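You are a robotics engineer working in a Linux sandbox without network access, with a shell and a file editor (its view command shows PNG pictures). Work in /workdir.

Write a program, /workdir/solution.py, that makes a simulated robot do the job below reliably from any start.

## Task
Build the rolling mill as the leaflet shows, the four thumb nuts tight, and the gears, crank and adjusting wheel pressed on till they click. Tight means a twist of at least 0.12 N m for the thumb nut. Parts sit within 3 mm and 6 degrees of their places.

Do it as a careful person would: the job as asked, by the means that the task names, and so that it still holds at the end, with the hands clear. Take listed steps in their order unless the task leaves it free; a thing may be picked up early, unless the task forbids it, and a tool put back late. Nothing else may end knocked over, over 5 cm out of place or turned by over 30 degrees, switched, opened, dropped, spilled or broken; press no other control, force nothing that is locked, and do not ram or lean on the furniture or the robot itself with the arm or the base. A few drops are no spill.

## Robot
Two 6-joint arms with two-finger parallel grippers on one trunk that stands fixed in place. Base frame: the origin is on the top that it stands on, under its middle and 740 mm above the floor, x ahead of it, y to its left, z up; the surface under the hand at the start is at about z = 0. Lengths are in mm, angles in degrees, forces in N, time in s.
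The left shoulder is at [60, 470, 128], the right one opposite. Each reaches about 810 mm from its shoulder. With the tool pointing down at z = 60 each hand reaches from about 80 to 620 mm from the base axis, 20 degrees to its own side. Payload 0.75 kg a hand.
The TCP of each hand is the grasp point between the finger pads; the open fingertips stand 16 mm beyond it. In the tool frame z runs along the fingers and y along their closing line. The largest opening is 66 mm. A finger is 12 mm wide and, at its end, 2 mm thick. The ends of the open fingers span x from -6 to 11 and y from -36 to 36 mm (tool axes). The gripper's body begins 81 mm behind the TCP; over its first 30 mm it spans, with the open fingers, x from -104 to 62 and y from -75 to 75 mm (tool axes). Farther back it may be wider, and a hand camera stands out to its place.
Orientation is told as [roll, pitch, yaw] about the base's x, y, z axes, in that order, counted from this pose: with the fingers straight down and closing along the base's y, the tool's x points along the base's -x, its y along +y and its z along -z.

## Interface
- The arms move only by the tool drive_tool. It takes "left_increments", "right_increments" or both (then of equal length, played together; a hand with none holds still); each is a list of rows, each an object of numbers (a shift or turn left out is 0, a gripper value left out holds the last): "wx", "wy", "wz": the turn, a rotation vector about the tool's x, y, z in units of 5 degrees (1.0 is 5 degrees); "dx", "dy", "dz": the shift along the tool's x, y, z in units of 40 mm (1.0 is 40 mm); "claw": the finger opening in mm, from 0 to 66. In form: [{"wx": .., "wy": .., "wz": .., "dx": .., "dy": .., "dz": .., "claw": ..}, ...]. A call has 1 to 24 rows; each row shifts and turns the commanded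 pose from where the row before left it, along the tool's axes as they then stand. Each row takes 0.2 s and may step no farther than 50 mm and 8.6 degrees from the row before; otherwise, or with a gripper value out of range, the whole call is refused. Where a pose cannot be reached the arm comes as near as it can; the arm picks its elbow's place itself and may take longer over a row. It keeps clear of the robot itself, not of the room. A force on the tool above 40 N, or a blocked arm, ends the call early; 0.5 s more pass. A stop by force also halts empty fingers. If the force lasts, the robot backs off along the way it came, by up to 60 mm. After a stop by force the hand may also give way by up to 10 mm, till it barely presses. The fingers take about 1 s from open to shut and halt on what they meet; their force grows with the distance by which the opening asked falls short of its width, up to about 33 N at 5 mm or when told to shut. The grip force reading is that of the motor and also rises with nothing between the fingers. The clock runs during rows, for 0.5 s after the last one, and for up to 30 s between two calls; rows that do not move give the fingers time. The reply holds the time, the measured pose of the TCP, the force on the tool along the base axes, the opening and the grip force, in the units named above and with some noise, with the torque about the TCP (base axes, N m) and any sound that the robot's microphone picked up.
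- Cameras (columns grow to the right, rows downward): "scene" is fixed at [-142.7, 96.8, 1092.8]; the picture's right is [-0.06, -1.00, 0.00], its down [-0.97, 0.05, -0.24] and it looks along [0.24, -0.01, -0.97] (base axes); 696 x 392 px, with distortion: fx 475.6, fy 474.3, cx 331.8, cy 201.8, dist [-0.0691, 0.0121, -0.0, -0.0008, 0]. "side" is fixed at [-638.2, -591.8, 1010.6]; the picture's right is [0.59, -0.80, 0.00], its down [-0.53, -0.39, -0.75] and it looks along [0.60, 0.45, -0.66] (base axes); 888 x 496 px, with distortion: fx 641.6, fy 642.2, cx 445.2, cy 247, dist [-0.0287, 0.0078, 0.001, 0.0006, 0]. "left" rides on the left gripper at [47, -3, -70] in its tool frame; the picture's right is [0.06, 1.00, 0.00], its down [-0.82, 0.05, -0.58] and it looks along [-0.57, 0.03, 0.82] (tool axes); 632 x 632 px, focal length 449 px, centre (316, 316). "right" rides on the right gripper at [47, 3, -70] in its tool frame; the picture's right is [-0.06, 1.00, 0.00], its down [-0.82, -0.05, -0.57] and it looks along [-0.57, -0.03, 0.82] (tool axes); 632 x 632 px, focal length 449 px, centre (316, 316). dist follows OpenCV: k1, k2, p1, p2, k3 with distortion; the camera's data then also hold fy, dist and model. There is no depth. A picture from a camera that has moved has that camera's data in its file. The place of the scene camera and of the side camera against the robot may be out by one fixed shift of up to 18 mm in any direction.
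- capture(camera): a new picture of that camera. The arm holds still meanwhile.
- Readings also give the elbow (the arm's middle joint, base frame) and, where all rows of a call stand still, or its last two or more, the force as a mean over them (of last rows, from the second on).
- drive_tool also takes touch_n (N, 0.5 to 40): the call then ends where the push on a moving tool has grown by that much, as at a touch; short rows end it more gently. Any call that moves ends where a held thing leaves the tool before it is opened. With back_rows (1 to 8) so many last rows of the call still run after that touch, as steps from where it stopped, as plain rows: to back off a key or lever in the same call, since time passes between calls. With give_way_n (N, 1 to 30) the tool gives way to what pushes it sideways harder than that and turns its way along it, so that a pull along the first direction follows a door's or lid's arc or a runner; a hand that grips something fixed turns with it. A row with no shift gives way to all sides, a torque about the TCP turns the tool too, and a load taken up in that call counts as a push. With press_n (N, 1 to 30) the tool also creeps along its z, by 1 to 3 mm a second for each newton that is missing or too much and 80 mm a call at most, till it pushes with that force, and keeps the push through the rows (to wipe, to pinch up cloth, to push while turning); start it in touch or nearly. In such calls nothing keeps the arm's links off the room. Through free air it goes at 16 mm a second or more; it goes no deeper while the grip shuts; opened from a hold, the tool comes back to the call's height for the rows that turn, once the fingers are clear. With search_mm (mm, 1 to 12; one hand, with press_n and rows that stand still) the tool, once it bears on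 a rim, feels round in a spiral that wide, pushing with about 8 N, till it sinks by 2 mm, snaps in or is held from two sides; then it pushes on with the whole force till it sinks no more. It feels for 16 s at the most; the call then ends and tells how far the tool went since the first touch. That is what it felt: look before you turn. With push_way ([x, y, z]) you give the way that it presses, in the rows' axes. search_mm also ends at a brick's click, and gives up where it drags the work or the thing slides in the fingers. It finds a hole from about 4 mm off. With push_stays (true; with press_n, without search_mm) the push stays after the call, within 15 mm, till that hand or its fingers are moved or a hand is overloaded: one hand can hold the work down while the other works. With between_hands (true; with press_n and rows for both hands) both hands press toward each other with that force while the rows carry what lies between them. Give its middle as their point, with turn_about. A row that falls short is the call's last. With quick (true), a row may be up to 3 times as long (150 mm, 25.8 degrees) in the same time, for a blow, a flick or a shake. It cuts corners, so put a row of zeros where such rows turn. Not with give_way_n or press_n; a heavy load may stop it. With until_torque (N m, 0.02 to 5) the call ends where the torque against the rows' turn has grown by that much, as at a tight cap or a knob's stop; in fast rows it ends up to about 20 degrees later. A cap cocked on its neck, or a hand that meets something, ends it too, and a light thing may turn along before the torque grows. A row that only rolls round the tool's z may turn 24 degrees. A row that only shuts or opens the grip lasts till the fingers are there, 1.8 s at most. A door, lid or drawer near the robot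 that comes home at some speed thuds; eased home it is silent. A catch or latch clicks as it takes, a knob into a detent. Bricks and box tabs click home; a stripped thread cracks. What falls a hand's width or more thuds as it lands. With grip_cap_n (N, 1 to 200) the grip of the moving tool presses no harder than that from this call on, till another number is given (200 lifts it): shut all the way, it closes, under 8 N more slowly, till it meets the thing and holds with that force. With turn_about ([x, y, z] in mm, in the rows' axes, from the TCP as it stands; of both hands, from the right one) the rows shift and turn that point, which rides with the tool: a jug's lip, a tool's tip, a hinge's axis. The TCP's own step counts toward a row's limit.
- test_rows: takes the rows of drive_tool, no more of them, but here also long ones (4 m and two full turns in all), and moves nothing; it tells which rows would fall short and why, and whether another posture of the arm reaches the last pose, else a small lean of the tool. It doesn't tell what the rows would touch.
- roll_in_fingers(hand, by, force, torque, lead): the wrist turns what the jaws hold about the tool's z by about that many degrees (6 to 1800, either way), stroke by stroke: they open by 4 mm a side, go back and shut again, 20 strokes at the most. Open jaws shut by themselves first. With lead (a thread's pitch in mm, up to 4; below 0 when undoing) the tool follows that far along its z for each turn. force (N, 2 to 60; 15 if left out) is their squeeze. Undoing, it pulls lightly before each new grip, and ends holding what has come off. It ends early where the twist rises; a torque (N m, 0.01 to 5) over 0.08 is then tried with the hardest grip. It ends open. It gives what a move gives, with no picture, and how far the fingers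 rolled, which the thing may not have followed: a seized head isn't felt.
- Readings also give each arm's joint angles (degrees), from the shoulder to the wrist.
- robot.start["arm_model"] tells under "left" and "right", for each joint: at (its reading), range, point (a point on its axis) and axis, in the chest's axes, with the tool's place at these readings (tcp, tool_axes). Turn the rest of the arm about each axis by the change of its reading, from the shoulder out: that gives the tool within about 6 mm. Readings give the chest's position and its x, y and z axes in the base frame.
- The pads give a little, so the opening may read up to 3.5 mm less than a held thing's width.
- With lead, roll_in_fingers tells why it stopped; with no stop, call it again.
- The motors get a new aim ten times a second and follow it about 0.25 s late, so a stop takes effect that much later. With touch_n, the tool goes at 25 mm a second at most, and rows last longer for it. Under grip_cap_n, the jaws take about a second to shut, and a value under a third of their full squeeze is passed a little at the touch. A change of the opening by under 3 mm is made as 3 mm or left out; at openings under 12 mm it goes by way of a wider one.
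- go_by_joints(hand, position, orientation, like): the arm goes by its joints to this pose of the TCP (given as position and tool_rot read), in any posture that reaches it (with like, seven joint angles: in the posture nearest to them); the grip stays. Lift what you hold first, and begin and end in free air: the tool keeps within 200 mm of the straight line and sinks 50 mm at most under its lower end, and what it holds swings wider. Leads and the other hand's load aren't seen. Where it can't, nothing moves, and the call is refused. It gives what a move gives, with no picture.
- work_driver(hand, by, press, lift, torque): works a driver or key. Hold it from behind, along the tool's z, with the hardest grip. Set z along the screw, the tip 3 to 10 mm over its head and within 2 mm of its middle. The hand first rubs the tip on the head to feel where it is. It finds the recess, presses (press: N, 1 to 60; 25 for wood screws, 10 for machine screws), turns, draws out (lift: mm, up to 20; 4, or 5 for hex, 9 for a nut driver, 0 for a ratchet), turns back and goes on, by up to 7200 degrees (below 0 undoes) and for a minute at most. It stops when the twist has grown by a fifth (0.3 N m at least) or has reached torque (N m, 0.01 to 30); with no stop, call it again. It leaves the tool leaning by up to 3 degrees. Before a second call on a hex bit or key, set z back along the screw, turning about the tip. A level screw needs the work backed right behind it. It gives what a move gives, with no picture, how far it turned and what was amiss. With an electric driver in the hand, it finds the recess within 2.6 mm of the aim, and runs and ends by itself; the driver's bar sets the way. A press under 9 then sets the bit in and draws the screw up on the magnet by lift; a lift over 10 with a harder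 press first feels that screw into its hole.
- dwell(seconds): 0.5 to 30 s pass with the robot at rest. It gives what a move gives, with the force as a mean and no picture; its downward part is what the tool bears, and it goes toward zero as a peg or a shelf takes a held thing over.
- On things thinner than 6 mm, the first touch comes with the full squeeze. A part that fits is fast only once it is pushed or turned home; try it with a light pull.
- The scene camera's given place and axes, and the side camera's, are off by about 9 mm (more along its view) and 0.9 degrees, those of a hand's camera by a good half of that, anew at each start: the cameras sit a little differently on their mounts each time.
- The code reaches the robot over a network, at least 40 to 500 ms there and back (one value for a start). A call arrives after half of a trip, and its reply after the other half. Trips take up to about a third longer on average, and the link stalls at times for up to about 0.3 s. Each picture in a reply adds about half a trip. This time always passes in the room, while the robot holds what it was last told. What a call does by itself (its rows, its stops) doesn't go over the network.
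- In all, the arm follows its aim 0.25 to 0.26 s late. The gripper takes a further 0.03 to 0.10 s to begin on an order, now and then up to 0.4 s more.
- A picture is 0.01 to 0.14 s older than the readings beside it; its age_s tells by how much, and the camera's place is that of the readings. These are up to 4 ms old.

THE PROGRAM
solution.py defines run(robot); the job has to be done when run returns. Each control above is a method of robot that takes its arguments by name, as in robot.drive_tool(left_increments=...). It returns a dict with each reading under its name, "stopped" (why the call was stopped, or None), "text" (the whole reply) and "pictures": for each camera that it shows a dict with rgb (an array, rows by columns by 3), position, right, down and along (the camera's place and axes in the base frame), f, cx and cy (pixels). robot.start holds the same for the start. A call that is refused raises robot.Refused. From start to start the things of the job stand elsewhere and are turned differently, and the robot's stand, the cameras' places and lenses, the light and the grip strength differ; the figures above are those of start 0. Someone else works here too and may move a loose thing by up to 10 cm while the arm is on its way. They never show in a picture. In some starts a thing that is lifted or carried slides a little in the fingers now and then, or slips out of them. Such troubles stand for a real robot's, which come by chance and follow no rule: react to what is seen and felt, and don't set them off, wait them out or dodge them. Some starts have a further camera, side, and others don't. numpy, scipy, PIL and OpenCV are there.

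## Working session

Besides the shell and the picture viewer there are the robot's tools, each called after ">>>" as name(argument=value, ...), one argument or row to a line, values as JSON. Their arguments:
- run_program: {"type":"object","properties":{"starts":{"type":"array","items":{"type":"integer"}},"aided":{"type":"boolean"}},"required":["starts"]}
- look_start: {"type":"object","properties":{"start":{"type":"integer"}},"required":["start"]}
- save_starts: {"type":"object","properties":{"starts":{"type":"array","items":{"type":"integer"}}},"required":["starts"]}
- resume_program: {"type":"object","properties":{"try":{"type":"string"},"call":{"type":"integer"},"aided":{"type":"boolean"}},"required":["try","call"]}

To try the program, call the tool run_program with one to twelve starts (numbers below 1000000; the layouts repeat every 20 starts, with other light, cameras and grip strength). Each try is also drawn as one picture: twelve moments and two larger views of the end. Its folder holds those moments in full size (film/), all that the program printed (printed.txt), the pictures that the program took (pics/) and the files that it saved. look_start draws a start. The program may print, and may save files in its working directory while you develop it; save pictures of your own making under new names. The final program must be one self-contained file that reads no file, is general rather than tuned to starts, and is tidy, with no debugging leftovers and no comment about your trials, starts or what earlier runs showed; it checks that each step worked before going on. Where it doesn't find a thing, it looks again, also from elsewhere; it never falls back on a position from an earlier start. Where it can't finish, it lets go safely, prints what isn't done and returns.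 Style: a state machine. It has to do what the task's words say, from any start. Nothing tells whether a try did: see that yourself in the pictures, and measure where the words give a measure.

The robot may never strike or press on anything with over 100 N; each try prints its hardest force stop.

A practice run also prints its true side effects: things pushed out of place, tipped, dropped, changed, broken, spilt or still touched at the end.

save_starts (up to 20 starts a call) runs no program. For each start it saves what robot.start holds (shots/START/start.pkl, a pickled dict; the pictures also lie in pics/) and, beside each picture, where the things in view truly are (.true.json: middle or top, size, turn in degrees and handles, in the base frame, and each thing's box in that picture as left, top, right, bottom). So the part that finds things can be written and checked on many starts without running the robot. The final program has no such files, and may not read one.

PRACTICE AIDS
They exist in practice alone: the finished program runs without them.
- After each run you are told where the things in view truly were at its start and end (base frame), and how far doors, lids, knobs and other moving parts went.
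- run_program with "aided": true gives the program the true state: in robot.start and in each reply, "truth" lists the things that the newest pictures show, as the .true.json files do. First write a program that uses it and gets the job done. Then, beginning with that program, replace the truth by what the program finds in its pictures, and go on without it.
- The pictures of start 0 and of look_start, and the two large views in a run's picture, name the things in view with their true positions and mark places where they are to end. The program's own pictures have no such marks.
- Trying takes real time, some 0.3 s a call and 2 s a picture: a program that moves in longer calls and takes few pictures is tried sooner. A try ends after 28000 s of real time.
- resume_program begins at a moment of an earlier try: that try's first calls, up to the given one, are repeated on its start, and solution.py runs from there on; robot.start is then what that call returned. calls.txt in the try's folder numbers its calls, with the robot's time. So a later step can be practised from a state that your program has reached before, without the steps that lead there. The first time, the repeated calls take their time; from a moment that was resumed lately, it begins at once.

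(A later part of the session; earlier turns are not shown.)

```bash
cd /workdir; cat src/30_parts* src/40_view*
```

```text
# ---------------------------------------------------------------- the mill's parts
# Upright parts have their origin under their middle, rollers in the middle of the barrel.
# The frame's x runs along the rollers to the drive side; its nameplate faces -y.

POSTS = list(itertools.product((-40, 40), (-22, 22)))
POST_TOP = 145.2
LOWER_AXIS, UPPER_AXIS = 69.5, 102.55
YOKE_TOP = 136.0
NUT_SEAT = 137.0
TRAY_FLOOR = 6.0
HUB_WIDTH, GEAR_FACE = 21.1, 8.0


def frame_shape(posts):
    shape = Shape(2.0)
    shape.box((-61.8, -54.8, 0), (61.8, 54.8, 10), rounding=1.3)
    shape.box((-51.3, -33.1, 6), (51.3, 33.1, 50), rounding=3.4, foot=0)
    shape.loop([(x, -33.2, z) for x, z in ((-35.2, 17.8), (35.2, 17.8), (35.2, 43.3), (-35.2, 43.3))])
    for x, y in itertools.product((-48, 48), (-44, 44)):
        shape.loop([(x + 6.26 * np.sin(a), y + 6.26 * np.cos(a), 17) for a in np.arange(6) * np.pi / 3])
        shape.rod(2, (x, y, 10), 7, 5.6, rims=(0, 0), weight=0)
    for x, y in posts:
        shape.rod(2, (x, y, 50), 82, 4, rims=(0, 0))
        shape.rod(2, (x, y, 132), POST_TOP - 132.7, 4, rims=(0, 0), weight=0.5)
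        shape.ring(2, (x, y, POST_TOP), 3, weight=1.5)
    return shape


def block_shape(height, notch_below, notch_above):
    shape = Shape()
    half, end, notch = 8.9, 29.85, 7.4
    shape.solid((-9, -notch - 1, notch * notch_below), (9, notch + 1, height - notch * notch_above))
    for side in (-1, 1):
        shape.solid((-9, min(side * notch, side * 30), 0), (9, max(side * notch, side * 30), height))
        shape.bore((0, side * 22, height - 1), 4.4, 1, 1.5)
        shape.bore((0, side * 22, 1), 4.4, -1, 1.5)
        for y in (-end, end):
            shape.line((side * half, y, 0), (side * half, y, height))
    for z, notched, arc, weight in ((0, notch_below, (0, 180), 0.6), (height, notch_above, (180, 360), 1.0)):
        for first, last in ((-end, -notch), (notch, end)) if notched else ((-end, end),):
            shape.loop([(-half, first, z), (half, first, z), (half, last, z), (-half, last, z)], weight=weight)
        for x in (-half, half) if notched else ():
            shape.ring(0, (x, 0, z), notch, arc)
    return shape


def roller_shape(tip):
    shape = Shape()
    shape.rod(0, (-29.5, 0, 0), 59, 15.9)
    shape.rod(0, (-52, 0, 0), 22.5, 7, rims=(1, 0))
    shape.rod(0, (29.5, 0, 0), 21.5, 7, rims=(0, 1))
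    shape.rod(0, (51, 0, 0), tip - 51, 5, rims=(0, 1))
    return shape


def groove_shape():
    shape = Shape()
    for x in (1.1, 7.1, 13.5, 16, 21.2, 24.5):
        shape.ring(0, (x, 0, 0), 15.9, (15, 165))
    return shape


def yoke_shape():
    shape = Shape()
    quarter = [(48.9, 29.9), (31.1, 29.9), (31.1, 14.9)]
    half = quarter + [(-x, y) for x, y in reversed(quarter)]
    corners = half + [(-x, -y) for x, y in half]
    shape.loop([(x, y, 0) for x, y in corners], weight=0.6)
    shape.loop([(x, y, 11.7) for x, y in corners])
    for x, y in corners:
        shape.line((x, y, 0), (x, y, 11.7))
    for x, y in POSTS:
        shape.bore((x, y, 10.8), 4.4, 1, 1.5)
        shape.bore((x, y, 1), 4.4, -1, 1.5)
    shape.solid((-32, -15, 0), (32, 15, 11.7))
    shape.solid((-49, -30, 0), (-31, 30, 11.7))
    shape.solid((31, -30, 0), (49, 30, 11.7))
    shape.rod(2, (0, 0, 11.7), 8.3, 10.3, rims=(0.5, 1))
    shape.rod(2, (0, 0, 20), 11.3, 4, rims=(0, 0))
    shape.ring(2, (0, 0, 32), 3.3)
    return shape


def nut_shape():
    shape = Shape(1.0)
    shape.rod(2, (0, 0, 0), 12.8, 10.45, rims=(0.5, 0))
    shape.ring(2, (0, 0, 14), 9.45)
    shape.bore((0, 0, 12.7), 4.3, 1, 2)
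    return shape


def add_hub(shape, foot, chamfer, bright):
    shape.rod(2, (0, 0, foot), 13.5 - foot, HUB_WIDTH / 2, rims=(0.5, 0.7))
    shape.ring(2, (0, 0, 14), 10, weight=0.7)
    shape.ring(2, (0, 0, 14), 5.2 + chamfer, weight=0.7)
    shape.ring(2, (0, 0, 14 - chamfer), 5.2, outward=Z, bright=bright, weight=1.2)
    shape.bore((0, 0, 1.2), 5.2, -1, 1.2)


def gear_shape():
    shape = Shape(1.0)
    shape.rod(2, (0, 0, 0), GEAR_FACE, 16.6, rims=(0, 0), weight=0)
    shape.ring(2, (0, 0, GEAR_FACE), 15.6, weight=0.6)
    shape.ring(2, (0, 0, 0), 15.6, outward=-Z, weight=0.8)
    add_hub(shape, GEAR_FACE, 0.5, -1)
    return shape


def crank_shape():
    shape = Shape(1.2)
    add_hub(shape, 0, 1.2, 0)
    shape.box((7, -6.9, 0), (54.7, 6.9, 6.6), rounding=1.0)
    shape.rod(2, (46.8, 0, 9), 40, 7.8, rims=(0, 0))
    shape.ring(2, (46.8, 0, 53.7), 5.5, weight=0.5)
    return shape


def wheel_shape():
    shape = Shape(1.2)
    shape.rod(2, (0, 0, 0), 13, 10, rims=(0, 0), weight=0)
    shape.rod(2, (0, 0, 13), 10, 21.85, rims=(0.7, 1))
    shape.ring(2, (0, 0, 25.3), 20, weight=0.4)
    shape.ring(2, (0, 0, 0), 10, outward=-Z)
    shape.bore((0, 0, 0.3), 4.7, -1, 1.2)
    for angle in range(0, 360, 18):
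        tick = apply(turn(Z, angle), np.array([(14, -0.45, 25.5), (18.3, -0.45, 25.5), (18.3, 0.45, 25.5), (14, 0.45, 25.5)]))
        shape.line(*tick[:2], outward=Z, bright=1)
        shape.line(*tick[2:], outward=Z, bright=1)
    return shape


@dataclasses.dataclass(eq=False)
class Kind:
    """A sort of part: its looks, the turn after which they repeat, its weight, how high its origin rests, and
    the score that a fit of it needs."""
    name: str
    shape: Shape
    colour: str
    period: float
    weight: float = 0.0
    rest: float = 0.0
    least: float = 0.55


GROOVES = groove_shape()
PLINTH = Kind("frame", frame_shape([]), "green", 360)
FRAME = Kind("frame", frame_shape(POSTS), "green", 360)
BEARING = Kind("bottom bearing", block_shape(20, False, True), "copper", 180, 1.4)
SPACER = Kind("spacer bearing", block_shape(33, True, True), "brass", 180, 2.2)
PRESSURE = Kind("pressure block", block_shape(21, True, False), "grey", 180, 1.4)
PLAIN = Kind("plain roller", roller_shape(81.5), "grey", 360, 4.2, rest=16, least=0.45)
GROOVED = Kind("grooved roller", roller_shape(64.7), "grey", 360, 4.0, rest=16, least=0.45)
YOKE = Kind("yoke", yoke_shape(), "green", 180, 3.0)
NUT = Kind("thumb nut", nut_shape(), "brass", 0, 0.3)
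GEAR = Kind("gear", gear_shape(), "grey", 0, 0.5)
CRANK = Kind("crank", crank_shape(), "red", 360, 0.6)
WHEEL = Kind("adjusting wheel", wheel_shape(), "black", 18, 0.4, least=0.5)

COLOURS = {
    # bounds on the hue, the saturation, and the brightness against the picture's median
    "green": ((95, 180), (0.09, 9), (0, 9)),
    "red": ((-35, 35), (0.12, 9), (0, 9)),
    "copper": ((20, 62), (0.12, 9), (0, 9)),
    "brass": ((54, 100), (0.15, 9), (0, 9)),
    "grey": ((-181, 181), (0, 0.2), (0.3, 9)),
    "black": ((-181, 181), (0, 0.3), (0, 1.2)),
}
# ---------------------------------------------------------------- fitting shapes to pictures

DRAWS = 1.3 * np.random.default_rng(0).standard_normal((1500, 6))


@dataclasses.dataclass
class Fit:
    """A shape's pose in one picture, how well its edges were met, and what they tell about it."""
    pose: np.ndarray
    score: float = 0.0
    seen: float = 0.0
    information: np.ndarray = None
    pull: np.ndarray = None


class View:
    """One picture, the camera's pose, and the things known to stand in it."""

    def __init__(self, picture, pose):
        self.rgb = picture["rgb"]
        self.pose = pose
        self.focal = picture["f"]
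        self.centre = np.array([picture["cx"], picture["cy"]]) - 0.5
        self.size = np.array(self.rgb.shape[1::-1])
        self.blind = np.zeros(self.rgb.shape[:2], np.uint8)
        self.standing = []
        image = cv2.GaussianBlur(np.sqrt(self.rgb.astype(np.float32) + 10), (0, 0), 0.7)
        self.slope = [cv2.Scharr(image, cv2.CV_32F, *way) for way in ((1, 0), (0, 1))]
        grain = np.percentile(np.sum(self.slope[0][::3, ::3] ** 2 + self.slope[1][::3, ::3] ** 2, axis=2), 40)
        self.slope = [s / (np.sqrt(grain) + 0.7) for s in self.slope]

    def pixels(self, points):
        """Pixels of points given in the camera's axes."""
        return points[..., :2] / np.maximum(points[..., 2:], 5.0) * self.focal + self.centre

    def project(self, points):
        return self.pixels(apply(inverse(self.pose), points))

    def shows(self, pixels, border=3):
        inside = np.all((pixels > border) & (pixels < self.size - 1 - border), axis=-1)
        at = np.where(inside[..., None], pixels + 0.5, 0).astype(int)
        return inside & (self.blind[at[..., 1], at[..., 0]] == 0)

    def eye(self, pose):
        return apply(inverse(pose), self.pose[:3, 3])

    def hidden(self, points):
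        """Which of the points lie in or behind the things that stand in the view."""
        hidden = np.zeros(len(points), bool)
        for shape, pose in self.standing:
            local, eye = apply(inverse(pose), points), self.eye(pose)
            if np.any(np.linalg.norm(np.cross(unit(local - eye), shape.middle - eye), axis=1) < shape.radius):
                hidden |= shape.hides(local, eye)
        return hidden

    def visible(self, shape, pose):
        """The edge points of a shape that this picture shows: points, directions, rows of its table."""
        points, along, rows = shape.outline(self.eye(pose))
        free = self.shows(self.project(apply(pose, points))) & ~self.hidden(apply(pose, points + shape.mouths[rows]))
        return points[free], along[free], rows[free]

    def linearise(self, pose, points, along):
        """Pixels of edge points, the edges' normals there, and how a twist of the pose moves them."""
        local = inverse(self.pose) @ pose
        placed = apply(local, points)
        pixels = self.pixels(placed)
        run = self.pixels(placed + 0.1 * along @ local[:3, :3].T) - pixels
        normals = unit(run[:, ::-1] * [1, -1])
        depth = np.maximum(placed[:, 2:], 5.0)
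        outward = -np.sum(normals * (pixels - self.centre), axis=1, keepdims=True)
        rate = np.hstack([normals * self.focal, outward]) / depth @ local[:3, :3]
        return pixels, normals, np.hstack([rate, np.radians(np.cross(points, rate))]), np.linalg.norm(run, axis=1) * 10

    def edges(self, pixels, normals, bright, reach):
        """Along each normal: the offsets at which the picture has an edge of that direction, and its clarity."""
        offsets = np.arange(-np.ceil(reach) - 1, np.ceil(reach) + 1.5, 0.5)
        line = pixels[:, None] + offsets[None, :, None] * normals[:, None]
        tangent = (normals[:, ::-1] * [1, -1])[:, None]
        gx, gy = (sum(cv2.remap(s, (line + k * tangent).astype(np.float32), None, cv2.INTER_LINEAR,
                                borderMode=cv2.BORDER_REPLICATE) for k in (-1.2, 0, 1.2)) / 3 for s in self.slope)
        nx, ny = normals[:, 0, None, None], normals[:, 1, None, None]
        rise = gx * nx + gy * ny
        height = np.linalg.norm(rise, axis=2) * (rise.sum(axis=2) * bright[:, None] >= 0)
        skew = np.linalg.norm(gx * ny - gy * nx, axis=2)[:, 1:-1]
        before, here, after = height[:, :-2], height[:, 1:-1], height[:, 2:]
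        peak = (here >= before) & (here > after) & self.shows(line[:, 1:-1], 1)
        fine = 0.25 * (before - after) / np.minimum(before - 2 * here + after, -1e-6)
        clarity = np.maximum(here - 1.5 * skew, 0) ** 2
        return offsets[1:-1] + np.clip(fine, -0.5, 0.5), np.where(peak, clarity / (clarity + 4.0), 0)

    def match(self, pixels, normals, bright, blur):
        """The likeliest edge near each point: its offset, and the trust that it earns."""
        offsets, clarity = self.edges(pixels, normals, bright, 2.5 * blur)
        likely = clarity ** 2 * np.exp(-0.5 * (offsets / blur) ** 2)
        total = likely.sum(axis=1)
        return np.sum(likely * offsets, axis=1) / (total + 1e-9), total / (total + 0.15)

    def fit(self, shape, prior, doubt, start=None, blurs=(4, 3, 2, 1.5, 1, 1, 0.8)):
        """Draws a shape onto the picture's edges, held to `prior` with the covariance `doubt`."""
        pose = prior if start is None else start
        stiffness = np.linalg.inv(doubt)
        for step, blur in enumerate(blurs):
            if step % 2 == 0:
                points, along, rows = self.visible(shape, pose)
                if len(rows) < 8:
                    return Fit(pose)
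            pixels, normals, rates, stretch = self.linearise(pose, points, along)
            offsets, trust = self.match(pixels, normals, shape.table[rows, 13], blur)
            length = shape.table[rows, 11] * np.minimum(stretch * shape.spacing, 5.0)
            runs = shape.table[rows, 12].astype(int)
            weights = length * trust
            weights = weights / (15.0 + np.bincount(runs, weights)[runs]) / (0.4 * blur) ** 2
            information = rates.T @ (rates * weights[:, None])
            pull = rates.T @ (weights * offsets)
            twist = np.linalg.solve(information + stiffness, pull - stiffness @ to_twist(inverse(prior) @ pose))
            pose = pose @ from_twist(twist)
        return Fit(pose, np.sum(length * trust) / np.sum(length), np.sum(length), information, pull - information @ twist)

    def field(self):
        """The crisp edges' directions as doubled angles, blurred so that a rough pose already meets them."""
        gx, gy = self.slope
        xx, yy, xy = np.sum(gx * gx, axis=2), np.sum(gy * gy, axis=2), np.sum(gx * gy, axis=2)
        height = np.sqrt(xx + yy)
        crisp = np.maximum(height - 0.8 * cv2.GaussianBlur(height, (0, 0), 2.5), 0) ** 2 * (self.blind == 0)
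        field = np.dstack([xx - yy, 2 * xy]) * (crisp / (crisp + 2) / (xx + yy + 1))[..., None]
        return cv2.GaussianBlur(field.astype(np.float32), (0, 0), 1.6)

    def scan(self, shape, pose, edges, twists, most=120):
        """Rough scores of a shape's edges at many small twists off a pose."""
        if len(edges[0]) < 20:
            return np.zeros(len(twists))
        points, along, rows = (values[::len(values) // most + 1] for values in edges)
        _, normals, _, stretch = self.linearise(pose, points, along)
        moved = points + twists[:, None, :3] + np.cross(np.radians(twists[:, None, 3:]), points)
        field = cv2.remap(self.field, self.project(apply(pose, moved)).astype(np.float32), None, cv2.INTER_LINEAR)
        nx, ny = normals.T
        weights = shape.table[rows, 11] * np.minimum(stretch * shape.spacing, 5.0)
        return (field[..., 0] * (nx * nx - ny * ny) + field[..., 1] * 2 * nx * ny) @ weights / weights.sum()

    def locate(self, shape, prior, doubt):
        """The best fit of a shape that is expected at `prior`, begun from several likely poses."""
        points, along, rows = self.visible(shape, prior)
        if len(rows) < 20:
            return Fit(prior)
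        rates = self.linearise(prior, points, along)[2]
        root = np.linalg.cholesky(doubt)
        twists, starts = DRAWS @ root.T, []
        scores = self.scan(shape, prior, (points, along, rows), twists) - 0.001 * np.sum(DRAWS ** 2, axis=1)
        for twist in twists[np.argsort(-scores)[:40]]:
            if len(starts) < 8 and all(np.std(rates @ (twist - other)) > 1.8 for other in starts):
                starts.append(twist)
        fits = [self.fit(shape, prior, doubt)]
        fits += [self.fit(shape, prior, doubt, prior @ from_twist(twist), (2.5, 2, 1.5, 1, 1, 0.8)) for twist in starts]
        strain = [np.sum(np.linalg.solve(root, to_twist(inverse(prior) @ fit.pose)) ** 2) for fit in fits]
        return fits[np.argmax([fit.score - 0.002 * cost for fit, cost in zip(fits, strain)])]

    def marked(self, shape, pose):
        """Whether the picture has a shape's holes and ticks, or its edges if it has none of those."""
        points, along, rows = self.visible(shape, pose)
        bright = shape.table[rows, 13]
        telling = (bright != 0) | ~shape.table[:, 13].any()
        if telling.sum() < 10:
            return False
        pixels, normals, _, _ = self.linearise(pose, points[telling], along[telling])
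        return self.match(pixels, normals, bright[telling], 1.5)[1].mean() > 0.2

    def bears_out(self, kind, fit):
        """Whether a fit is good enough, and of the right colour and markings, to be a part of this kind."""
        if kind in (PLAIN, GROOVED) and self.marked(GROOVES, fit.pose) != (kind is GROOVED):
            return False
        return (fit.score > kind.least and self.marked(kind.shape, fit.pose)
                and self.coloured(kind.colour, apply(fit.pose, kind.shape.core)))

    def tones(self):
        red, green, blue = np.moveaxis(cv2.blur(self.rgb.astype(np.float32), (3, 3)) + 2, 2, 0)
        brightness = np.maximum(red, green)
        return np.dstack([np.log(red / green), np.log(green / blue), brightness / np.median(brightness[self.blind == 0])])

    def coloured(self, colour, points):
        """Whether a set of points, or each of several sets, shows a colour on average."""
        pixels = self.project(points)
        shown = self.shows(pixels)[..., None]
        at = np.where(shown, pixels + 0.5, 0).astype(int)
        tone = np.sum(self.tones[at[..., 1], at[..., 0]] * shown, axis=-2) / (shown.sum(axis=-2) + 1e-9)
        red, yellow, brightness = np.moveaxis(tone, -1, 0)
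        values = np.stack([np.degrees(np.arctan2(yellow, red)), np.hypot(red, yellow), brightness], axis=-1)
        low, high = np.transpose(COLOURS[colour])
        return (shown.mean(axis=(-2, -1)) > 0.6) & np.all((values >= low) & (values < high), axis=-1)

    def search(self, kind, low, high, level, headings, most):
        """The likeliest poses of a kind of part that rests at `level` between the corners `low` and `high`."""
        side = 44
        grid = np.array([(x, y, 0) for x in range(1 - side // 2, side // 2, 2) for y in range(1 - side // 2, side // 2, 2)])
        found = []
        for x, y in itertools.product(*(np.arange(a + side / 2, b + side / 2, side) for a, b in zip(low, high))):
            if not self.shows(self.project(grid + [x, y, level])).any():
                continue
            for angle in headings:
                pose = shift(x, y, level + kind.rest) @ turn(Z, angle)
                steps = grid[self.coloured(kind.colour, grid[:, None] + apply(pose, kind.shape.core))]
                if len(steps):
                    twists = np.hstack([steps @ pose[:3, :3], 0 * steps])
                    scores = self.scan(kind.shape, pose, self.visible(kind.shape, pose), twists)
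                    found.append((scores.max(), shift(*steps[scores.argmax()]) @ pose))
        poses = []
        for score, pose in sorted(found, key=lambda entry: -entry[0]):
            if score > 0.05 and all(gap > 8 or angle > 20 for gap, angle in (apart(pose, other) for other in poses)):
                poses.append(pose)
                if len(poses) == most:
                    break
        return poses
```

```bash
cd /workdir; cat src/50_belief* src/55_joints* src/60_hand*
```

```text
# ---------------------------------------------------------------- what is believed

PICTURE_DOUBT = spread(0.15, 0.15, 0.25, 0.05, 0.05, 0.05)


class Belief:
    """A Kalman filter over a tree of poses: joints, tools, cameras, the frame and its parts."""

    def __init__(self):
        self.nodes = []
        self.doubt = np.zeros((0, 0))

    def enlist(self, node):
        self.nodes.append(node)
        self.doubt = np.pad(self.doubt, (0, 6))
        return slice(len(self.doubt) - 6, len(self.doubt))

    def rates(self, node):
        """How the state's errors move a node, as a twist in the base frame."""
        rates = np.zeros((6, len(self.doubt)))
        while node is not None:
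            rates[:, node.slot] = node.own_rates()
            node = node.parent
        return rates

    def relation(self, camera, node):
        """The rates of a node's pose as a camera sees it, and the doubt of that pose and of a picture of it."""
        rates = carried(inverse(node.pose)) @ (self.rates(node) - self.rates(camera))
        lens = carried(inverse(node.pose) @ camera.pose)
        return rates, rates @ self.doubt @ rates.T, lens @ PICTURE_DOUBT @ lens.T

    def learn(self, camera, node, fit):
        """Takes in what a fit tells about a node and the camera that saw it."""
        rates, known, noise = self.relation(camera, node)
        surprise = fit.pull - fit.information @ to_twist(inverse(fit.pose) @ node.pose)
        gain = self.doubt @ rates.T @ np.linalg.inv(np.eye(6) + fit.information @ (known + noise))
        change = gain @ surprise
        self.doubt = self.doubt - gain @ fit.information @ rates @ self.doubt
        self.doubt = (self.doubt + self.doubt.T) / 2
        for each in self.nodes:
            each.nudge(change[each.slot])


class Node:
    """A pose that is known only roughly, relative to a parent (None for the base frame)."""

    def __init__(self, belief, parent, local, doubt):
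        self.belief = belief
        self.slot = belief.enlist(self)
        self.attach(parent, local, doubt)

    def attach(self, parent, local, doubt):
        self.parent, self.local = parent, local
        self.fade(0.0, doubt)

    def fade(self, kept, doubt):
        """Keeps only a share of what is known about this node, and adds a doubt."""
        self.belief.doubt[self.slot] *= kept
        self.belief.doubt[:, self.slot] *= kept
        self.belief.doubt[self.slot, self.slot] += doubt

    @property
    def pose(self):
        return self.local if self.parent is None else self.parent.pose @ self.local

    def own_rates(self):
        return carried(self.pose)

    def nudge(self, twist):
        self.local = self.local @ from_twist(twist)


class Thing(Node):
    """The frame or one of its parts."""

    def __init__(self, belief, kind):
        super().__init__(belief, None, np.eye(4), np.zeros((6, 6)))
        self.kind = kind
        self.built_in = False


# ---------------------------------------------------------------- the arms' kinematics
# A posture is the six angles waist, shoulder, elbow, forearm roll, wrist pitch and wrist roll.

UPPER_ARM = np.array([59.55, 0, 300.0])
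FOREARM, HAND_LENGTH = 300.0, 199.7
JOINT_RANGE = np.array([[-175, -104, 2, -175, -105, -175], [175, 70, 178, 175, 126, 175]])
STIFFNESS = np.array([0.75, 2.4, 2.4, 0.2, 0.65, 0.2])  # N m a degree
DOWNWARD = turn(Y, 180)


class Joints(Node):
    """An arm's joints: their readings, and the offsets by which the true angles differ from them."""

    def __init__(self, belief, sign):
        super().__init__(belief, None, np.zeros(6), spread(*[2.5] * 6))
        self.sign = sign
        self.shoulder = np.array([60, -470 * sign, 128.0])
        self.axes = [sign * Z, Y, Y, sign * X, Y, sign * X]
        self.read = np.zeros(6)

    def chain(self, angles):
        """The pose of each joint's link, and last the tool's."""
        links = [shift(*self.shoulder), np.eye(4), shift(*UPPER_ARM) @ turn(Y, -90), shift(FOREARM), np.eye(4), np.eye(4)]
        poses = [np.eye(4)]
        for link, axis, angle in zip(links, self.axes, angles):
            poses.append(poses[-1] @ link @ turn(axis, angle))
        return poses[1:] + [poses[-1] @ shift(HAND_LENGTH) @ turn(Y, 90)]

    def place(self, angles):
        return self.chain(angles)[-1]

    def solve(self, pose, wrist_up):
        """The angles that put the tool at a pose, with the wrist bent down or up; None beyond reach."""
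        wrist = apply(pose, -HAND_LENGTH * Z) - self.shoulder
        out, span, upper = np.hypot(*wrist[:2]), np.linalg.norm(wrist), np.linalg.norm(UPPER_ARM)
        cosine = (upper ** 2 + span ** 2 - FOREARM ** 2) / (2 * upper * span)
        if abs(cosine) > 1:
            return None
        lean = np.arctan2(out, wrist[2]) - np.arccos(cosine)
        waist, shoulder, slope = np.degrees([
            np.arctan2(wrist[1], wrist[0]), lean - np.arctan2(UPPER_ARM[0], UPPER_ARM[2]),
            np.arctan2(upper * np.cos(lean) - wrist[2], out - upper * np.sin(lean))])
        rest = turn(Y, -slope) @ turn(Z, -waist) @ pose @ turn(Y, -90)
        bend = -1 if wrist_up else 1
        roll, pitch, spin = np.degrees([
            np.arctan2(bend * rest[1, 0], -bend * rest[2, 0]), bend * np.arccos(np.clip(rest[0, 0], -1, 1)),
            np.arctan2(bend * rest[0, 1], bend * rest[0, 2])])
        return np.array([self.sign * waist, shoulder, slope - shoulder + 90, self.sign * roll, pitch, self.sign * spin])

    def nearest(self, pose, like):
        """Of the angles that put the tool at a pose, those nearest to `like`; None beyond reach."""
        both = [self.solve(pose, wrist_up) for wrist_up in (False, True)]
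        return None if both[0] is None else min(both, key=lambda angles: np.abs(angles - like).sum())

    def screws(self, angles):
        """The twist in the base frame that one degree of each joint gives the tool."""
        return np.column_stack([carried(link) @ np.r_[0, 0, 0, axis] for link, axis in zip(self.chain(angles), self.axes)])

    def yielding(self, angles, force, behind=0.0):
        """By how much the joints give way to a force that acts so far behind the TCP."""
        point = apply(self.place(angles), -behind * Z)
        return np.r_[np.degrees(force), np.cross(point, force)] @ self.screws(angles) / 1000 / STIFFNESS

    @property
    def pose(self):
        return self.place(self.read + self.local)

    def own_rates(self):
        return self.screws(self.read + self.local)

    def nudge(self, twist):
        self.local = self.local + twist


# ---------------------------------------------------------------- one arm with its gripper and camera

LENS = shift(47, 0, -70) @ turn(Y, -35.1) @ turn(Z, 90)
LENS_SKEW = 3.43
MOUNT_DOUBT = spread(4, 4, 7, 0.5, 0.5, 0.5)
SLACK_DOUBT = spread(0.5, 0.5, 0.5, 0.12, 0.12, 0.12)
FINGERTIP, PAD = 17.0, 3.0
# A finger's corners: far side at the root, both ends of the tip, and the outer edge that faces the camera.
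FINGER = np.array([(-23.6, 6.2, -44), (-1.1, -0.1, 17.6), (7.6, -0.1, 17.6), (8.7, 1.9, 17.6), (15, 15.8, -14)])
BODY = np.array([(x, y, -98, 20) for x in (-18, 8) for y in range(-58, 59, 29)]
                + [(0, 0, -135, 40), (0, 0, -170, 38), (0, 0, -205, 45), (-55, 0, -118, 26), (-88, 0, -118, 30),
                   (49, 0, -72, 14)])
HAND_WEIGHT = 4.6
HELD_UP, BLOCKED = 12.0, 18.0
LEAST_PLAY = np.array([0.23, 0.12, 0.1, 0.08, 0.1, 0.25])


class Setback(Exception):
    """A step did not go as planned."""


def finger_corners(width):
    return [(FINGER + [0, width / 2, 0]) * [1, side, 1] for side in (-1, 1)]


class Hand:
    """Moves an arm so that its true pose, not just its command, gets where it is wanted."""

    def __init__(self, robot, side, belief):
        self.robot, self.side = robot, side
        sign = 1 if side == "right" else -1
        self.joints = Joints(belief, sign)
        self.tool = Node(belief, self.joints, np.eye(4), SLACK_DOUBT)
        self.camera = Node(belief, self.tool, turn(Z, sign * LENS_SKEW) @ LENS, MOUNT_DOUBT)
        self.held = None
        self.heard = ""
        self.mounted = False
        self.note(robot.start)
        self.last_look = self.joints.read
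        # A joint is commanded beyond where it is wanted: by its sag, by the `slack` of its friction, by a learned `lead`.
        self.slack, self.lead = np.zeros(6), np.zeros(6)
        self.rest()

    def note(self, reply):
        """Takes in the readings of a reply."""
        angles = np.delete(reply[self.side + "_joint angles"], 2)
        pose = shift(*reply[self.side + "_position"])
        pose[:3, :3] = Rotation.from_euler("xyz", reply[self.side + "_tool_rot"], degrees=True).as_matrix()
        self.joints.read = self.refined(angles, pose @ DOWNWARD)
        self.width = reply[self.side + "_grip_width"]
        self.felt = np.array(reply[self.side + "_wrist_force"])
        self.twist = -np.array(reply[self.side + "_wrist_torque"]) @ (pose @ DOWNWARD)[:3, 2]
        self.listen(reply)
        return reply

    def listen(self, reply):
        self.heard += "".join(line for line in reply["text"].splitlines() if "heard" in line)

    @property
    def clicked(self):
        return "snap" in self.heard or "click" in self.heard

    def refined(self, angles, pose):
        """Joint readings, made as fine as the reading of the tool's pose."""
        now = self.joints.place(angles)
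        scale = np.array([1, 1, 1, 2, 2, 2])
        rates = scale[:, None] * (carried(inverse(now)) @ self.joints.screws(angles))
        return angles + np.linalg.solve(rates.T @ rates + 0.02 * np.eye(6), rates.T @ (scale * to_twist(inverse(now) @ pose)))

    def posture(self, pose, like=None):
        """The readings at which the tool truly has a pose; None where it can't get there."""
        target = pose @ inverse(self.tool.local)
        angles = self.joints.solve(target, False)
        if angles is None:
            return None
        if like is not None:
            angles = self.joints.nearest(target, like)
        elif abs(angles[3]) > 90:
            angles = self.joints.solve(target, True)
        angles = angles - self.joints.local
        free = np.all((angles > JOINT_RANGE[0] + 3) & (angles < JOINT_RANGE[1] - 3)) and angles[2] > 22
        return angles if free else None

    def pose_at(self, posture):
        return self.joints.place(posture + self.joints.local) @ self.tool.local

    def hull(self, width=None):
        """Balls (middle and radius, in the tool's axes) that cover the hand and what it holds."""
        points = []
        for corners in finger_corners(self.width if width is None else width):
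            points += [np.linspace(corners[a], corners[b], 6) for a, b in ((1, 0), (3, 4))]
        if self.held is not None:
            edges = self.held.kind.shape.table[:, :3]
            points.append(apply(self.held.local, edges[::len(edges) // 40]))
        points = np.vstack(points)
        return np.vstack([BODY, np.column_stack([points, np.ones(len(points))])])

    def sag(self, posture):
        weight = 0 if self.held is None else self.held.kind.weight
        return self.joints.yielding(posture, -HAND_WEIGHT * Z, 100) + self.joints.yielding(posture, -weight * Z - self.force)

    def play(self, posture):
        """How far each joint's command may stray before the joint follows it."""
        return LEAST_PLAY + 0.6 * np.abs(self.joints.yielding(posture, -HAND_WEIGHT * Z, 100))

    def rest(self):
        """Where the command is no longer known, takes it to be the one that holds the arm as it stands."""
        self.wanted, self.force, self.adrift = self.joints.read, np.zeros(3), True
        self.aim = self.joints.place(self.wanted - self.sag(self.wanted) + self.slack + self.lead)

    def resume(self):
        """Lifts the arm a little by an order that is not relative, so that its command is known again."""
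        angles = self.posture(raised(self.tool.pose, 8), self.joints.read)
        if angles is None:
            angles = self.joints.read
        slack = np.clip(angles - self.joints.read, -self.play(angles), self.play(angles))
        command = angles - self.sag(angles) + slack
        aim = self.joints.place(command)
        orientation = Rotation.from_matrix((aim @ DOWNWARD)[:3, :3]).as_euler("xyz", degrees=True)
        with contextlib.suppress(self.robot.Refused):
            self.note(self.robot.go_by_joints(hand=self.side, position=aim[:3, 3].tolist(),
                                              orientation=orientation.tolist(), like=np.insert(command, 2, 0).tolist()))
            self.aim, self.wanted, self.slack, self.lead, self.adrift = aim, angles, slack, np.zeros(6), False
            self.catch_up()

    def send(self, rows, **options):
        """Plays rows, and tells why they were cut short, if they were."""
        for first in range(0, len(rows), 24):
            reply = self.note(self.robot.drive_tool(**{self.side + "_increments": rows[first:first + 24]}, **options))
            if reply["stopped"] or "out of reach" in reply["text"]:
                self.rest()
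                return reply["stopped"] or "out of reach"
        return None

    def drive(self, rows):
        stop = self.send(rows)
        if stop:
            raise Setback(f"the {self.side} arm was stopped: {stop}")

    @property
    def rolled(self):
        return self.joints.sign * self.joints.read[5]

    def roll(self, angle, pace, **options):
        """Rolls the hand round what is between its pads, so many degrees a row."""
        count = int(abs(angle) / pace) + 1
        stop = self.send([{"wz": float(angle) / count / 5}] * count, turn_about=[PAD, 0, 0], **options)
        self.rest()
        return stop

    def rows_to(self, posture):
        """The rows that command the arm on to a posture."""
        self.wanted = posture
        aim = self.joints.place(posture - self.sag(posture) + self.slack + self.lead)
        gap, angle = apart(self.aim, aim)
        count = int(max(gap / 49, angle / 8.4)) + 1
        rows = []
        for pose in [between(self.aim, aim, (k + 1) / count) for k in range(count)]:
            twist = to_twist(inverse(self.aim) @ pose) / [40, 40, 40, 5, 5, 5]
            rows.append(dict(zip(("dx", "dy", "dz", "wx", "wy", "wz"), twist.tolist())))
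            self.aim = pose
        return rows

    def steer(self, postures, claw=None, learn=1.0):
        """Plays a path, and learns a share of how far the joints trail at its end."""
        rows = []
        for posture in postures:
            play = self.play(posture)
            self.slack = np.clip(self.slack + 2 * (posture - self.wanted), -play, play)
            rows += self.rows_to(posture)
        if claw is not None:
            rows[0]["claw"] = float(claw)
        self.drive(rows + [{}])
        self.catch_up(learn)

    def settle(self):
        """Waits for the hand, which drifts on unread for a while after the wrist has been nearly straight."""
        self.note(self.robot.dwell(seconds=3.5))
        self.catch_up()

    def catch_up(self, share=1.0):
        trail = share * (self.wanted - self.joints.read)
        self.lead, self.wanted = np.clip(self.lead + trail, -4, 4), self.wanted - trail

    def glide(self, goal, step=15, claw=None, learn=1.0):
        """Goes straight to a pose."""
        start = self.pose_at(self.wanted)
        gap, angle = apart(start, goal)
        count = int(max(gap / step, angle / 6)) + 1
        postures = [self.wanted]
        for k in range(count):
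            postures.append(self.posture(between(start, goal, (k + 1) / count), postures[-1]))
            if postures[-1] is None:
                raise Setback(f"a pose is out of the {self.side} arm's reach")
        self.steer(postures[1:], claw, learn)

    def creep(self, goals):
        """Steps through poses in free air.  The joints stick at rest, so only a steady advance homes in on a line."""
        for goal in goals:
            self.glide(goal, learn=0.6)
            if -self.felt @ goal[:3, 2] > BLOCKED:
                raise Setback(f"something is in the {self.side} hand's way")

    def feed(self, goal, way):
        """Goes to a pose along a direction, in touch with a guide, till it is there or held up."""
        left = (goal - self.pose_at(self.wanted))[:3, 3] @ way
        for step in itertools.chain((2.5, 2.5, 5), itertools.repeat(12)):
            left -= np.clip(left - 1, 2.5, step)
            self.glide(shift(*-left * way) @ goal, step=4, learn=0)
            if -self.felt @ way > HELD_UP or (goal - self.tool.pose)[:3, 3] @ way < 1 or left < -9:
                return

    def bear(self, force, posture=None):
        """Presses with a force, in a posture or else where it has got to."""
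        before, rows = self.force, []
        for self.force in np.linspace(before, force, 4)[1:]:
            rows += self.rows_to(self.joints.read if posture is None else posture)
        self.drive(rows + [{}, {}])

    def relax(self):
        self.bear(np.zeros(3))

    def grip(self, width):
        self.drive([{"claw": float(width)}, {}])

    def photo(self):
        """A picture of this hand's camera, and the joint readings that go with it."""
        reply = self.robot.capture(camera=self.side)
        self.listen(reply)
        picture = reply["pictures"][self.side]
        pose = shift(*picture["position"])
        pose[:3, :3] = Rotation.from_matrix(np.column_stack([picture[way] for way in ("right", "down", "along")])).as_matrix()
        self.joints.read = self.refined(self.joints.read, pose @ inverse(turn(Z, self.joints.sign * LENS_SKEW) @ LENS))
        return picture, self.joints.read

    def view(self, picture, read):
        """A picture as a view from where the camera is believed to have been, with the fingers masked."""
        kept = np.exp(-np.abs(read - self.last_look).sum() / 80)
        self.joints.read = self.last_look = read
        self.tool.local = from_twist(kept * to_twist(self.tool.local))
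        self.tool.fade(kept, (1 - kept ** 2) * SLACK_DOUBT)
        view = View(picture, self.camera.pose)
        for corners, side in zip(finger_corners(self.width), (-1, 1)):
            outline = view.project(apply(self.tool.pose, np.vstack([corners, corners[-1] + [0, side * 80, 0]])))
            below = [[outline[-1, 0], 1500], outline[0] + 3 * (outline[0] - outline[1])]
            polygon = np.vstack([outline, below]).astype(np.int32)
            cv2.fillPoly(view.blind, [polygon], 1)
            cv2.polylines(view.blind, [polygon], True, 1, 9)
        return view

    def find_mount(self, picture):
        """Learns from the outline of the open fingers how the camera sits on the gripper."""
        fingers = Shape(2.0)
        for corners in finger_corners(self.width):
            for a, b in ((0, 1), (1, 2), (3, 4)):
                fingers.line(corners[a], corners[b])
        view = View(picture, self.camera.pose)
        _, known, noise = self.tool.belief.relation(self.camera, self.tool)
        starts = [self.tool.pose @ shift(*offset) for offset in itertools.product((-9, 0, 9), repeat=3)]
        rough = max((view.locate(fingers, start, 0.5 * (known + noise)) for start in starts), key=lambda fit: fit.score)
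        fit = view.fit(fingers, self.tool.pose, known + noise, rough.pose, (1.5, 1, 1, 0.8))
        self.mounted = fit.score > 0.68
        if self.mounted:
            self.tool.belief.learn(self.camera, self.tool, fit)
```

```bash
cd /workdir; cat src/70_bench* src/80_steps*
```

```text
# ---------------------------------------------------------------- the bench: looking and getting about

RESTING_DOUBT = spread(4, 4, 0.4, 0.15, 0.15, 6)
STRAY_DOUBT = spread(4, 4, 3, 1.5, 1.5, 6)
PUSHED_DOUBT = spread(7, 7, 0, 0, 0, 7)
MARGIN = 14.0
ELBOW_ROOM = 552.0
DETOURS = (0, 35), (0, 80), (0, 140), (50, 20), (60, 90), (130, 60), (130, 140)
WORK_AREA = (-100, -440), (440, 440)
LOOKOUTS = [np.array([x, y, 10.0]) for x in (90, 260) for y in (-330, -150, 150, 330)]
STOCK = {BEARING: 2, SPACER: 2, PRESSURE: 2, YOKE: 1, CRANK: 1, NUT: 4, WHEEL: 1, GEAR: 2, GROOVED: 1, PLAIN: 1}
TRAYS = {"left": (BEARING, SPACER, PRESSURE, YOKE), "right": (CRANK, NUT, WHEEL, GEAR, GROOVED, PLAIN)}
USUAL_HEADINGS = range(-114, -65, 6)


def fixtures():
    """The robot's mast and arm bases, and the room that is left to the leaflet behind the work."""
    mast, bases, leaflet = Shape(), Shape(), Shape()
    mast.rods += [(2, np.array([5.0, 0, 0]), 55, 55), (2, np.array([0.0, 0, 55]), 70, 42)]
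    mast.rods += [(2, np.array([-0.25 * (z - 125), 0, z]), 50, 34) for z in range(125, 500, 50)]
    for y in (-470, 470):
        bases.rods += [(2, np.array([60.0, y, 0]), 25, 100), (2, np.array([60.0, y, 25]), 140, 60)]
    for z in range(0, 250, 25):
        leaflet.solid((330 + 0.42 * z, -230, z), (480, 300, z + 25))
    return mast, bases, leaflet


def viewpoint(target, distance, bearing, tilt=0.0):
    """The tool's pose from which the camera sees `target` just beyond the fingertips, looking toward `bearing`."""
    sight = apply(LENS, distance * unit(np.array([0, -0.2, 1])))
    return shift(*target) @ turn(Z, bearing) @ turn(Y, -tilt) @ DOWNWARD @ shift(*-sight)


class Bench:
    """The things on the bench, and the two hands that look at them and move among them."""

    def __init__(self, robot):
        self.belief = Belief()
        self.hands = {side: Hand(robot, side, self.belief) for side in ("left", "right")}
        self.fixtures = fixtures()
        self.frame, self.frame_moved = None, False
        self.things, self.last_lost = [], None

    def view(self, hand, shot=None):
        return hand.view(*(shot or hand.photo()))

    def stage(self, view, hand, but=None):
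        """Tells a view where its camera is now believed to be, and what stands in the way."""
        view.pose = hand.camera.pose
        view.standing = [(thing.kind.shape, thing.pose) for thing in self.things if thing is not but]

    def sight(self, view, hand, thing, stray=None):
        """Finds a thing near where it is expected and learns from it; None if the view doesn't show that place.

        With the doubt `stray`, it is also sought where it may have got to by a push or a slip.
        """
        self.stage(view, hand, thing)
        _, known, noise = self.belief.relation(hand.camera, thing)
        doubt = known + noise + spread(0.3, 0.3, 0.3, 0.1, 0.1, 0.1)
        fit = view.locate(thing.kind.shape, thing.pose, doubt)
        if fit.seen < 100:
            return None
        if stray is not None:
            other = view.locate(thing.kind.shape, thing.pose, doubt + stray)
            if other.seen > 100 and other.score > max(fit.score + 2.6 / np.sqrt(other.seen), thing.kind.least - 0.1):
                thing.fade(1.0, stray)
                fit = other
        found = bool(fit.score > thing.kind.least - (0.25 if thing is hand.held else 0.12))
        if found:
            self.belief.learn(hand.camera, thing, fit)
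        return found

    def sight_mill(self, view, hand):
        """Learns from the frame and from what is built into it."""
        found = [self.sight(view, hand, self.frame, 0.3 * PUSHED_DOUBT)] * 2
        found += [self.sight(view, hand, thing) for thing in self.things if thing.built_in]
        self.frame_moved = found.count(False) > found.count(True)
        if self.frame_moved:
            raise Setback("the mill is not where it was")

    def inspect(self, hand, thing, stray):
        """Whether a thing on the mill is found, from where the hand is or else from another side."""
        target = thing.pose[:3, 3]
        for swing in (None, 0, 50, -50):
            shot = hand.photo() if swing is None else self.look_from(hand, target, 210, self.bearing(hand, target) + swing, 10)
            if shot is not None:
                view = self.view(hand, shot)
                self.sight_mill(view, hand)
                if self.sight(view, hand, thing, stray):
                    return True
        return False

    def discover(self, view, hand, kinds, level, headings, doubt):
        """Admits the parts that a view shows and that are still missing, each as the kind that fits it best."""
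        self.stage(view, hand)
        found = []
        for kind in filter(self.missing, kinds):
            angles = [angle for angle in headings if angle < min(headings) + max(kind.period, 1)]
            for pose in view.search(kind, *WORK_AREA, level, angles, 3 + 2 * STOCK[kind]):
                rates = carried(inverse(pose)) @ self.belief.rates(hand.camera)
                fit = view.locate(kind.shape, pose, doubt + rates @ self.belief.doubt @ rates.T)
                if fit.seen > 120 and view.bears_out(kind, fit):
                    found.append((kind, fit))
        taken = [(thing.kind.shape, thing.pose) for thing in self.things]
        for kind, fit in sorted(found, key=lambda entry: -entry[1].score * entry[1].seen ** 0.1):
            core = apply(fit.pose, kind.shape.core)
            if all(shape.distance(apply(inverse(pose), core)).min() > 0 for shape, pose in taken):
                taken.append((kind.shape, fit.pose))
                if self.missing(kind):
                    self.things.append(Thing(self.belief, kind))
                    self.place(hand, self.things[-1], fit, level, doubt)

    def place(self, hand, thing, fit, level, doubt):
        """Takes a thing to rest on a level, where a fit has it."""
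        pose = shift(*fit.pose[:2, 3], level + thing.kind.rest) @ turn(Z, heading(fit.pose))
        thing.attach(None, pose, doubt + spread(30, 30, 0, 0, 0, 0))
        self.belief.learn(hand.camera, thing, fit)

    def forget(self, thing):
        if thing in self.things:
            self.things.remove(thing)
            self.last_lost = np.r_[thing.pose[:2, 3], 10]

    def loose(self, kind):
        return [thing for thing in self.things if thing.kind is kind and not thing.built_in]

    def missing(self, kind):
        return STOCK[kind] - sum(thing.kind is kind for thing in self.things)

    def clearances(self, hand, postures, hull, but=None):
        """For each posture, how far a hull stays from each obstacle."""
        chains = [hand.joints.chain(posture + hand.joints.local) for posture in postures]
        points, radii = np.array([apply(chain[-1], hull[:, :3]) for chain in chains]), hull[:, 3]
        columns = [[ELBOW_ROOM - chain[2][1, 3] for chain in chains], np.min(points[..., 2] - radii, axis=1) - TRAY_FLOOR]
        obstacles = [(shape, np.eye(4)) for shape in self.fixtures]
        obstacles += [(thing.kind.shape, thing.pose) for thing in self.things if thing not in (hand.held, but)]
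        for shape, pose in obstacles:
            columns.append(np.min(shape.distance(apply(inverse(pose), points)) - radii, axis=1))
        return np.column_stack(columns)

    def crowding(self, hand, pose, hull=None, but=None):
        """How badly a pose falls short of keeping clear of everything; infinite if it can't be reached."""
        posture = hand.posture(pose)
        if posture is None:
            return np.inf
        gaps = self.clearances(hand, [posture], hand.hull() if hull is None else hull, but)
        return np.sum(np.maximum(MARGIN - gaps, 0) ** 2)

    def roomiest(self, hand, poses):
        """The first of some poses that keeps clear, else the least crowded."""
        return min(poses, key=lambda pose: self.crowding(hand, pose))

    def route(self, hand, goal):
        """Postures from here to a pose, along the shortest of many detours that keeps clear."""
        first, last, hull = hand.wanted, hand.posture(goal), hand.hull()
        if last is None:
            raise Setback(f"a pose is out of the {hand.side} arm's reach")
        needed = np.minimum(self.clearances(hand, [first, last], hull).min(axis=0) - 1, MARGIN)
        stops = [first]
        for share, (ahead, up) in itertools.product((0, 0.15, 0.35, 0.6, 0.85, 1), DETOURS):
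            posture = first + share * (last - first)
            stops.append(hand.posture(shift(ahead, 0, up) @ hand.pose_at(posture), posture))
        stops = [posture for posture in stops if posture is not None] + [last]
        poses, end = [hand.pose_at(posture) for posture in stops], len(stops) - 1

        @functools.cache
        def leg(a, b):
            gap, angle = apart(poses[a], poses[b])
            count = int(max(gap / 24, angle / 7, np.abs(stops[b] - stops[a]).max() / 7)) + 1
            path = list(np.linspace(stops[a], stops[b], count + 1)[1:])
            return np.maximum(needed - self.clearances(hand, path, hull).min(axis=0), 0).sum(), path

        ways = [list(zip((0, *via), (*via, end))) for count in range(3) for via in itertools.combinations(range(1, end), count)]
        ways.sort(key=lambda way: sum(np.linalg.norm((poses[a] - poses[b])[:3, 3]) + 10 for a, b in way))
        way = next((way for way in ways if all(leg(a, b)[0] == 0 for a, b in way)), None)
        way = way or min(ways, key=lambda way: sum(leg(a, b)[0] for a, b in way))
        return [posture for a, b in way for posture in leg(a, b)[1]]

    def travel(self, hand, goal, claw=None):
        if hand.adrift:
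            hand.resume()
        path = self.route(hand, goal)
        hand.steer(path, claw)
        if min(abs(posture[4]) for posture in path) < 30:
            hand.settle()

    def bearing(self, hand, target):
        return np.degrees(np.arctan2(*(target - hand.joints.shoulder)[1::-1]))

    def park(self, hand):
        self.travel(hand, shift(310, -400 * hand.joints.sign, 230) @ DOWNWARD)

    def look_from(self, hand, target, distance, bearing, tilt=0.0):
        """A picture of a place from a given side; None where the hand can't go."""
        pose = viewpoint(target, distance, bearing, tilt)
        if self.crowding(hand, pose) > 0:
            return None
        self.travel(hand, pose)
        return hand.photo()

    def find_frame(self, view, hand):
        """Finds the frame in a view of an arm whose errors are still unknown."""
        self.stage(view, hand, self.frame)
        fits = []
        for pose in view.search(PLINTH, (30, -140), (330, 170), 0, range(-180, 0, 6), 6):
            rates = carried(inverse(pose)) @ self.belief.rates(hand.camera)
            doubt = RESTING_DOUBT + rates @ self.belief.doubt @ rates.T
            rough = view.fit(PLINTH.shape, pose, doubt, blurs=(10, 8, 6, 5, 4, 3, 2, 2))
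            fits.append(view.fit(FRAME.shape, pose, doubt, rough.pose, blurs=(6, 5, 4, 3, 2, 1.5, 1, 1, 0.8)))
        best = max(fits, key=lambda fit: fit.score, default=None)
        if best is None or best.score < 0.5 or best.seen < 600:
            return False
        if self.frame is None:
            self.frame, self.frame_moved = Thing(self.belief, FRAME), True
            self.things.append(self.frame)
        if self.frame_moved:
            self.place(hand, self.frame, best, 0, spread(0, 0, 0.3, 0.1, 0.1, 20))
        else:
            self.belief.learn(hand.camera, self.frame, best)
        self.frame_moved = False
        return True

    def calibrate(self, hand):
        """Looks at the frame from several sides, which tells its place and the arm's errors."""
        target, sightings = np.array([165.0, 25, 50]), 0
        for distance, swing, tilt in ((310, 0, 0), (280, 0, 25), (250, -35, -10), (250, 35, -10), (230, -75, 0),
                                      (230, 75, 0), (200, 0, 12)):
            shot = self.look_from(hand, target, distance, self.bearing(hand, target) + swing, tilt)
            if shot is None:
                continue
            if not hand.mounted and hand.held is None:
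                hand.find_mount(shot[0])
            view = self.view(hand, shot)
            if (sightings and self.sight(view, hand, self.frame)) or self.find_frame(view, hand):
                target, sightings = apply(self.frame.pose, 65 * Z), sightings + 1
        if sightings < 3:
            raise Setback(f"the {hand.side} camera does not find the frame")

    def take_stock(self, hand):
        """Looks over a hand's tray till its parts are all found."""
        side = -hand.joints.sign
        for x, bearing in ((100, 0), (190, 0), (200, -35 * side), (90, -60 * side)):
            shot = self.look_from(hand, np.array([x, 235 * side, 15]), 270, bearing, -22)
            if shot is None:
                continue
            view = self.view(hand, shot)
            for thing in self.things:
                self.sight(view, hand, thing)
            self.discover(view, hand, TRAYS[hand.side], TRAY_FLOOR, USUAL_HEADINGS, RESTING_DOUBT)
            if not any(map(self.missing, TRAYS[hand.side])):
                break

    def lookouts(self):
        """Places to look for missing parts, beginning where the last one went missing."""
        if self.last_lost is None:
            return LOOKOUTS
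        return sorted(LOOKOUTS + [self.last_lost], key=lambda spot: np.linalg.norm(spot - self.last_lost))

    def look_for_strays(self, hand, spot, attempt):
        """Looks for missing parts round a spot, however they are turned, from a side that changes with each attempt."""
        swings = np.roll([0, 40, -40, 80, -80], 1 - max(attempt, 1))
        for swing, distance in itertools.product(swings, (270, 330)):
            shot = self.look_from(hand, spot, distance, self.bearing(hand, spot) + swing, -22)
            if shot is not None:
                view = self.view(hand, shot)
                for thing in self.things:
                    self.sight(view, hand, thing)
                self.discover(view, hand, STOCK, TRAY_FLOOR / 2, range(-180, 180, 6), STRAY_DOUBT)
                return
# ---------------------------------------------------------------- the leaflet

@dataclasses.dataclass
class Hold:
    """How a kind of part is gripped: its width, the fingertips' height on it, and the tool's possible turns."""
    width: float
    tip: float
    bearings: tuple = (0,)
    pitches: tuple = (0,)

    def grips(self):
        """The tool's poses in the part's axes."""
        return [shift(z=self.tip + 4.2 * abs(np.sin(np.radians(pitch)))) @ turn(Z, bearing) @ turn(Y, pitch)
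                @ DOWNWARD @ shift(-PAD, 0, -FINGERTIP) for bearing, pitch in itertools.product(self.bearings, self.pitches)]


HOLDS = {BEARING: Hold(18, 4, (90,)), SPACER: Hold(18, 16.5, (90,)), PRESSURE: Hold(18, 12, (90,)), YOKE: Hold(30, 2),
         PLAIN: Hold(32, -5, (180,)), GROOVED: Hold(32, -5, (180,)), NUT: Hold(21, 2.5),
         GEAR: Hold(32, 1.3, pitches=(14, 20, 27, 34)), CRANK: Hold(HUB_WIDTH, 3, (180, 162, 198), (14, 20, 27, 34)),
         WHEEL: Hold(44, 13, pitches=(0, -12, -22, 12, 22))}


@dataclasses.dataclass(eq=False)
class Step:
    """A part goes along its own -z to a seat in the frame's axes, where it is laid, screwed, pressed or handed over.

    It is guided over the last `stroke` of that way, is clear of everything at `reach`, and is let
    go `early` where the fingers have no room to go on.
    """
    kind: Kind
    side: str
    seat: np.ndarray
    stroke: float
    reach: float
    early: float = 0.0
    manner: str = "lay"


def over_posts(kind, x, level, early=0.0):
    return Step(kind, "left", shift(x, 0, level), POST_TOP - level, POST_TOP - level, early)


def into_bearings(kind, level):
    return Step(kind, "right", shift(z=level), 16, POST_TOP + 16 - level)


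def onto_thread(x, y):
    return Step(NUT, "right" if x > 0 else "left", shift(x, y, NUT_SEAT), POST_TOP - NUT_SEAT, 15, manner="screw")


def onto_shaft(kind, start, tip, level):
    return Step(kind, "right", shift(start, 0, level) @ turn(Y, 90), tip - start, tip - start, manner="press")


def handover(side):
    """Rests a nut on the yoke, where both hands reach it."""
    return Step(NUT, side, shift(25, 0, YOKE_TOP), 0, 22, manner="rest")


def leaflet():
    return [over_posts(BEARING, 40, 50), over_posts(BEARING, -40, 50), into_bearings(PLAIN, LOWER_AXIS),
            over_posts(SPACER, 40, 70, 1.0), over_posts(SPACER, -40, 70, 1.0), into_bearings(GROOVED, UPPER_AXIS),
            over_posts(PRESSURE, 40, 103, 4.5), over_posts(PRESSURE, -40, 103, 4.5), over_posts(YOKE, 0, 124),
            *(onto_thread(x, y) for x, y in POSTS),
            onto_shaft(GEAR, 51, 81.5, LOWER_AXIS), onto_shaft(GEAR, 51, 64.7, UPPER_AXIS),
            onto_shaft(CRANK, 65, 81.5, LOWER_AXIS), Step(WHEEL, "right", shift(z=144), 12, 12, manner="press")]


def alike(kind):
    """The turns about its z that leave a part as it was."""
    return [turn(Z, angle) for angle in range(0, 360, int(kind.period) or 15)]
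```

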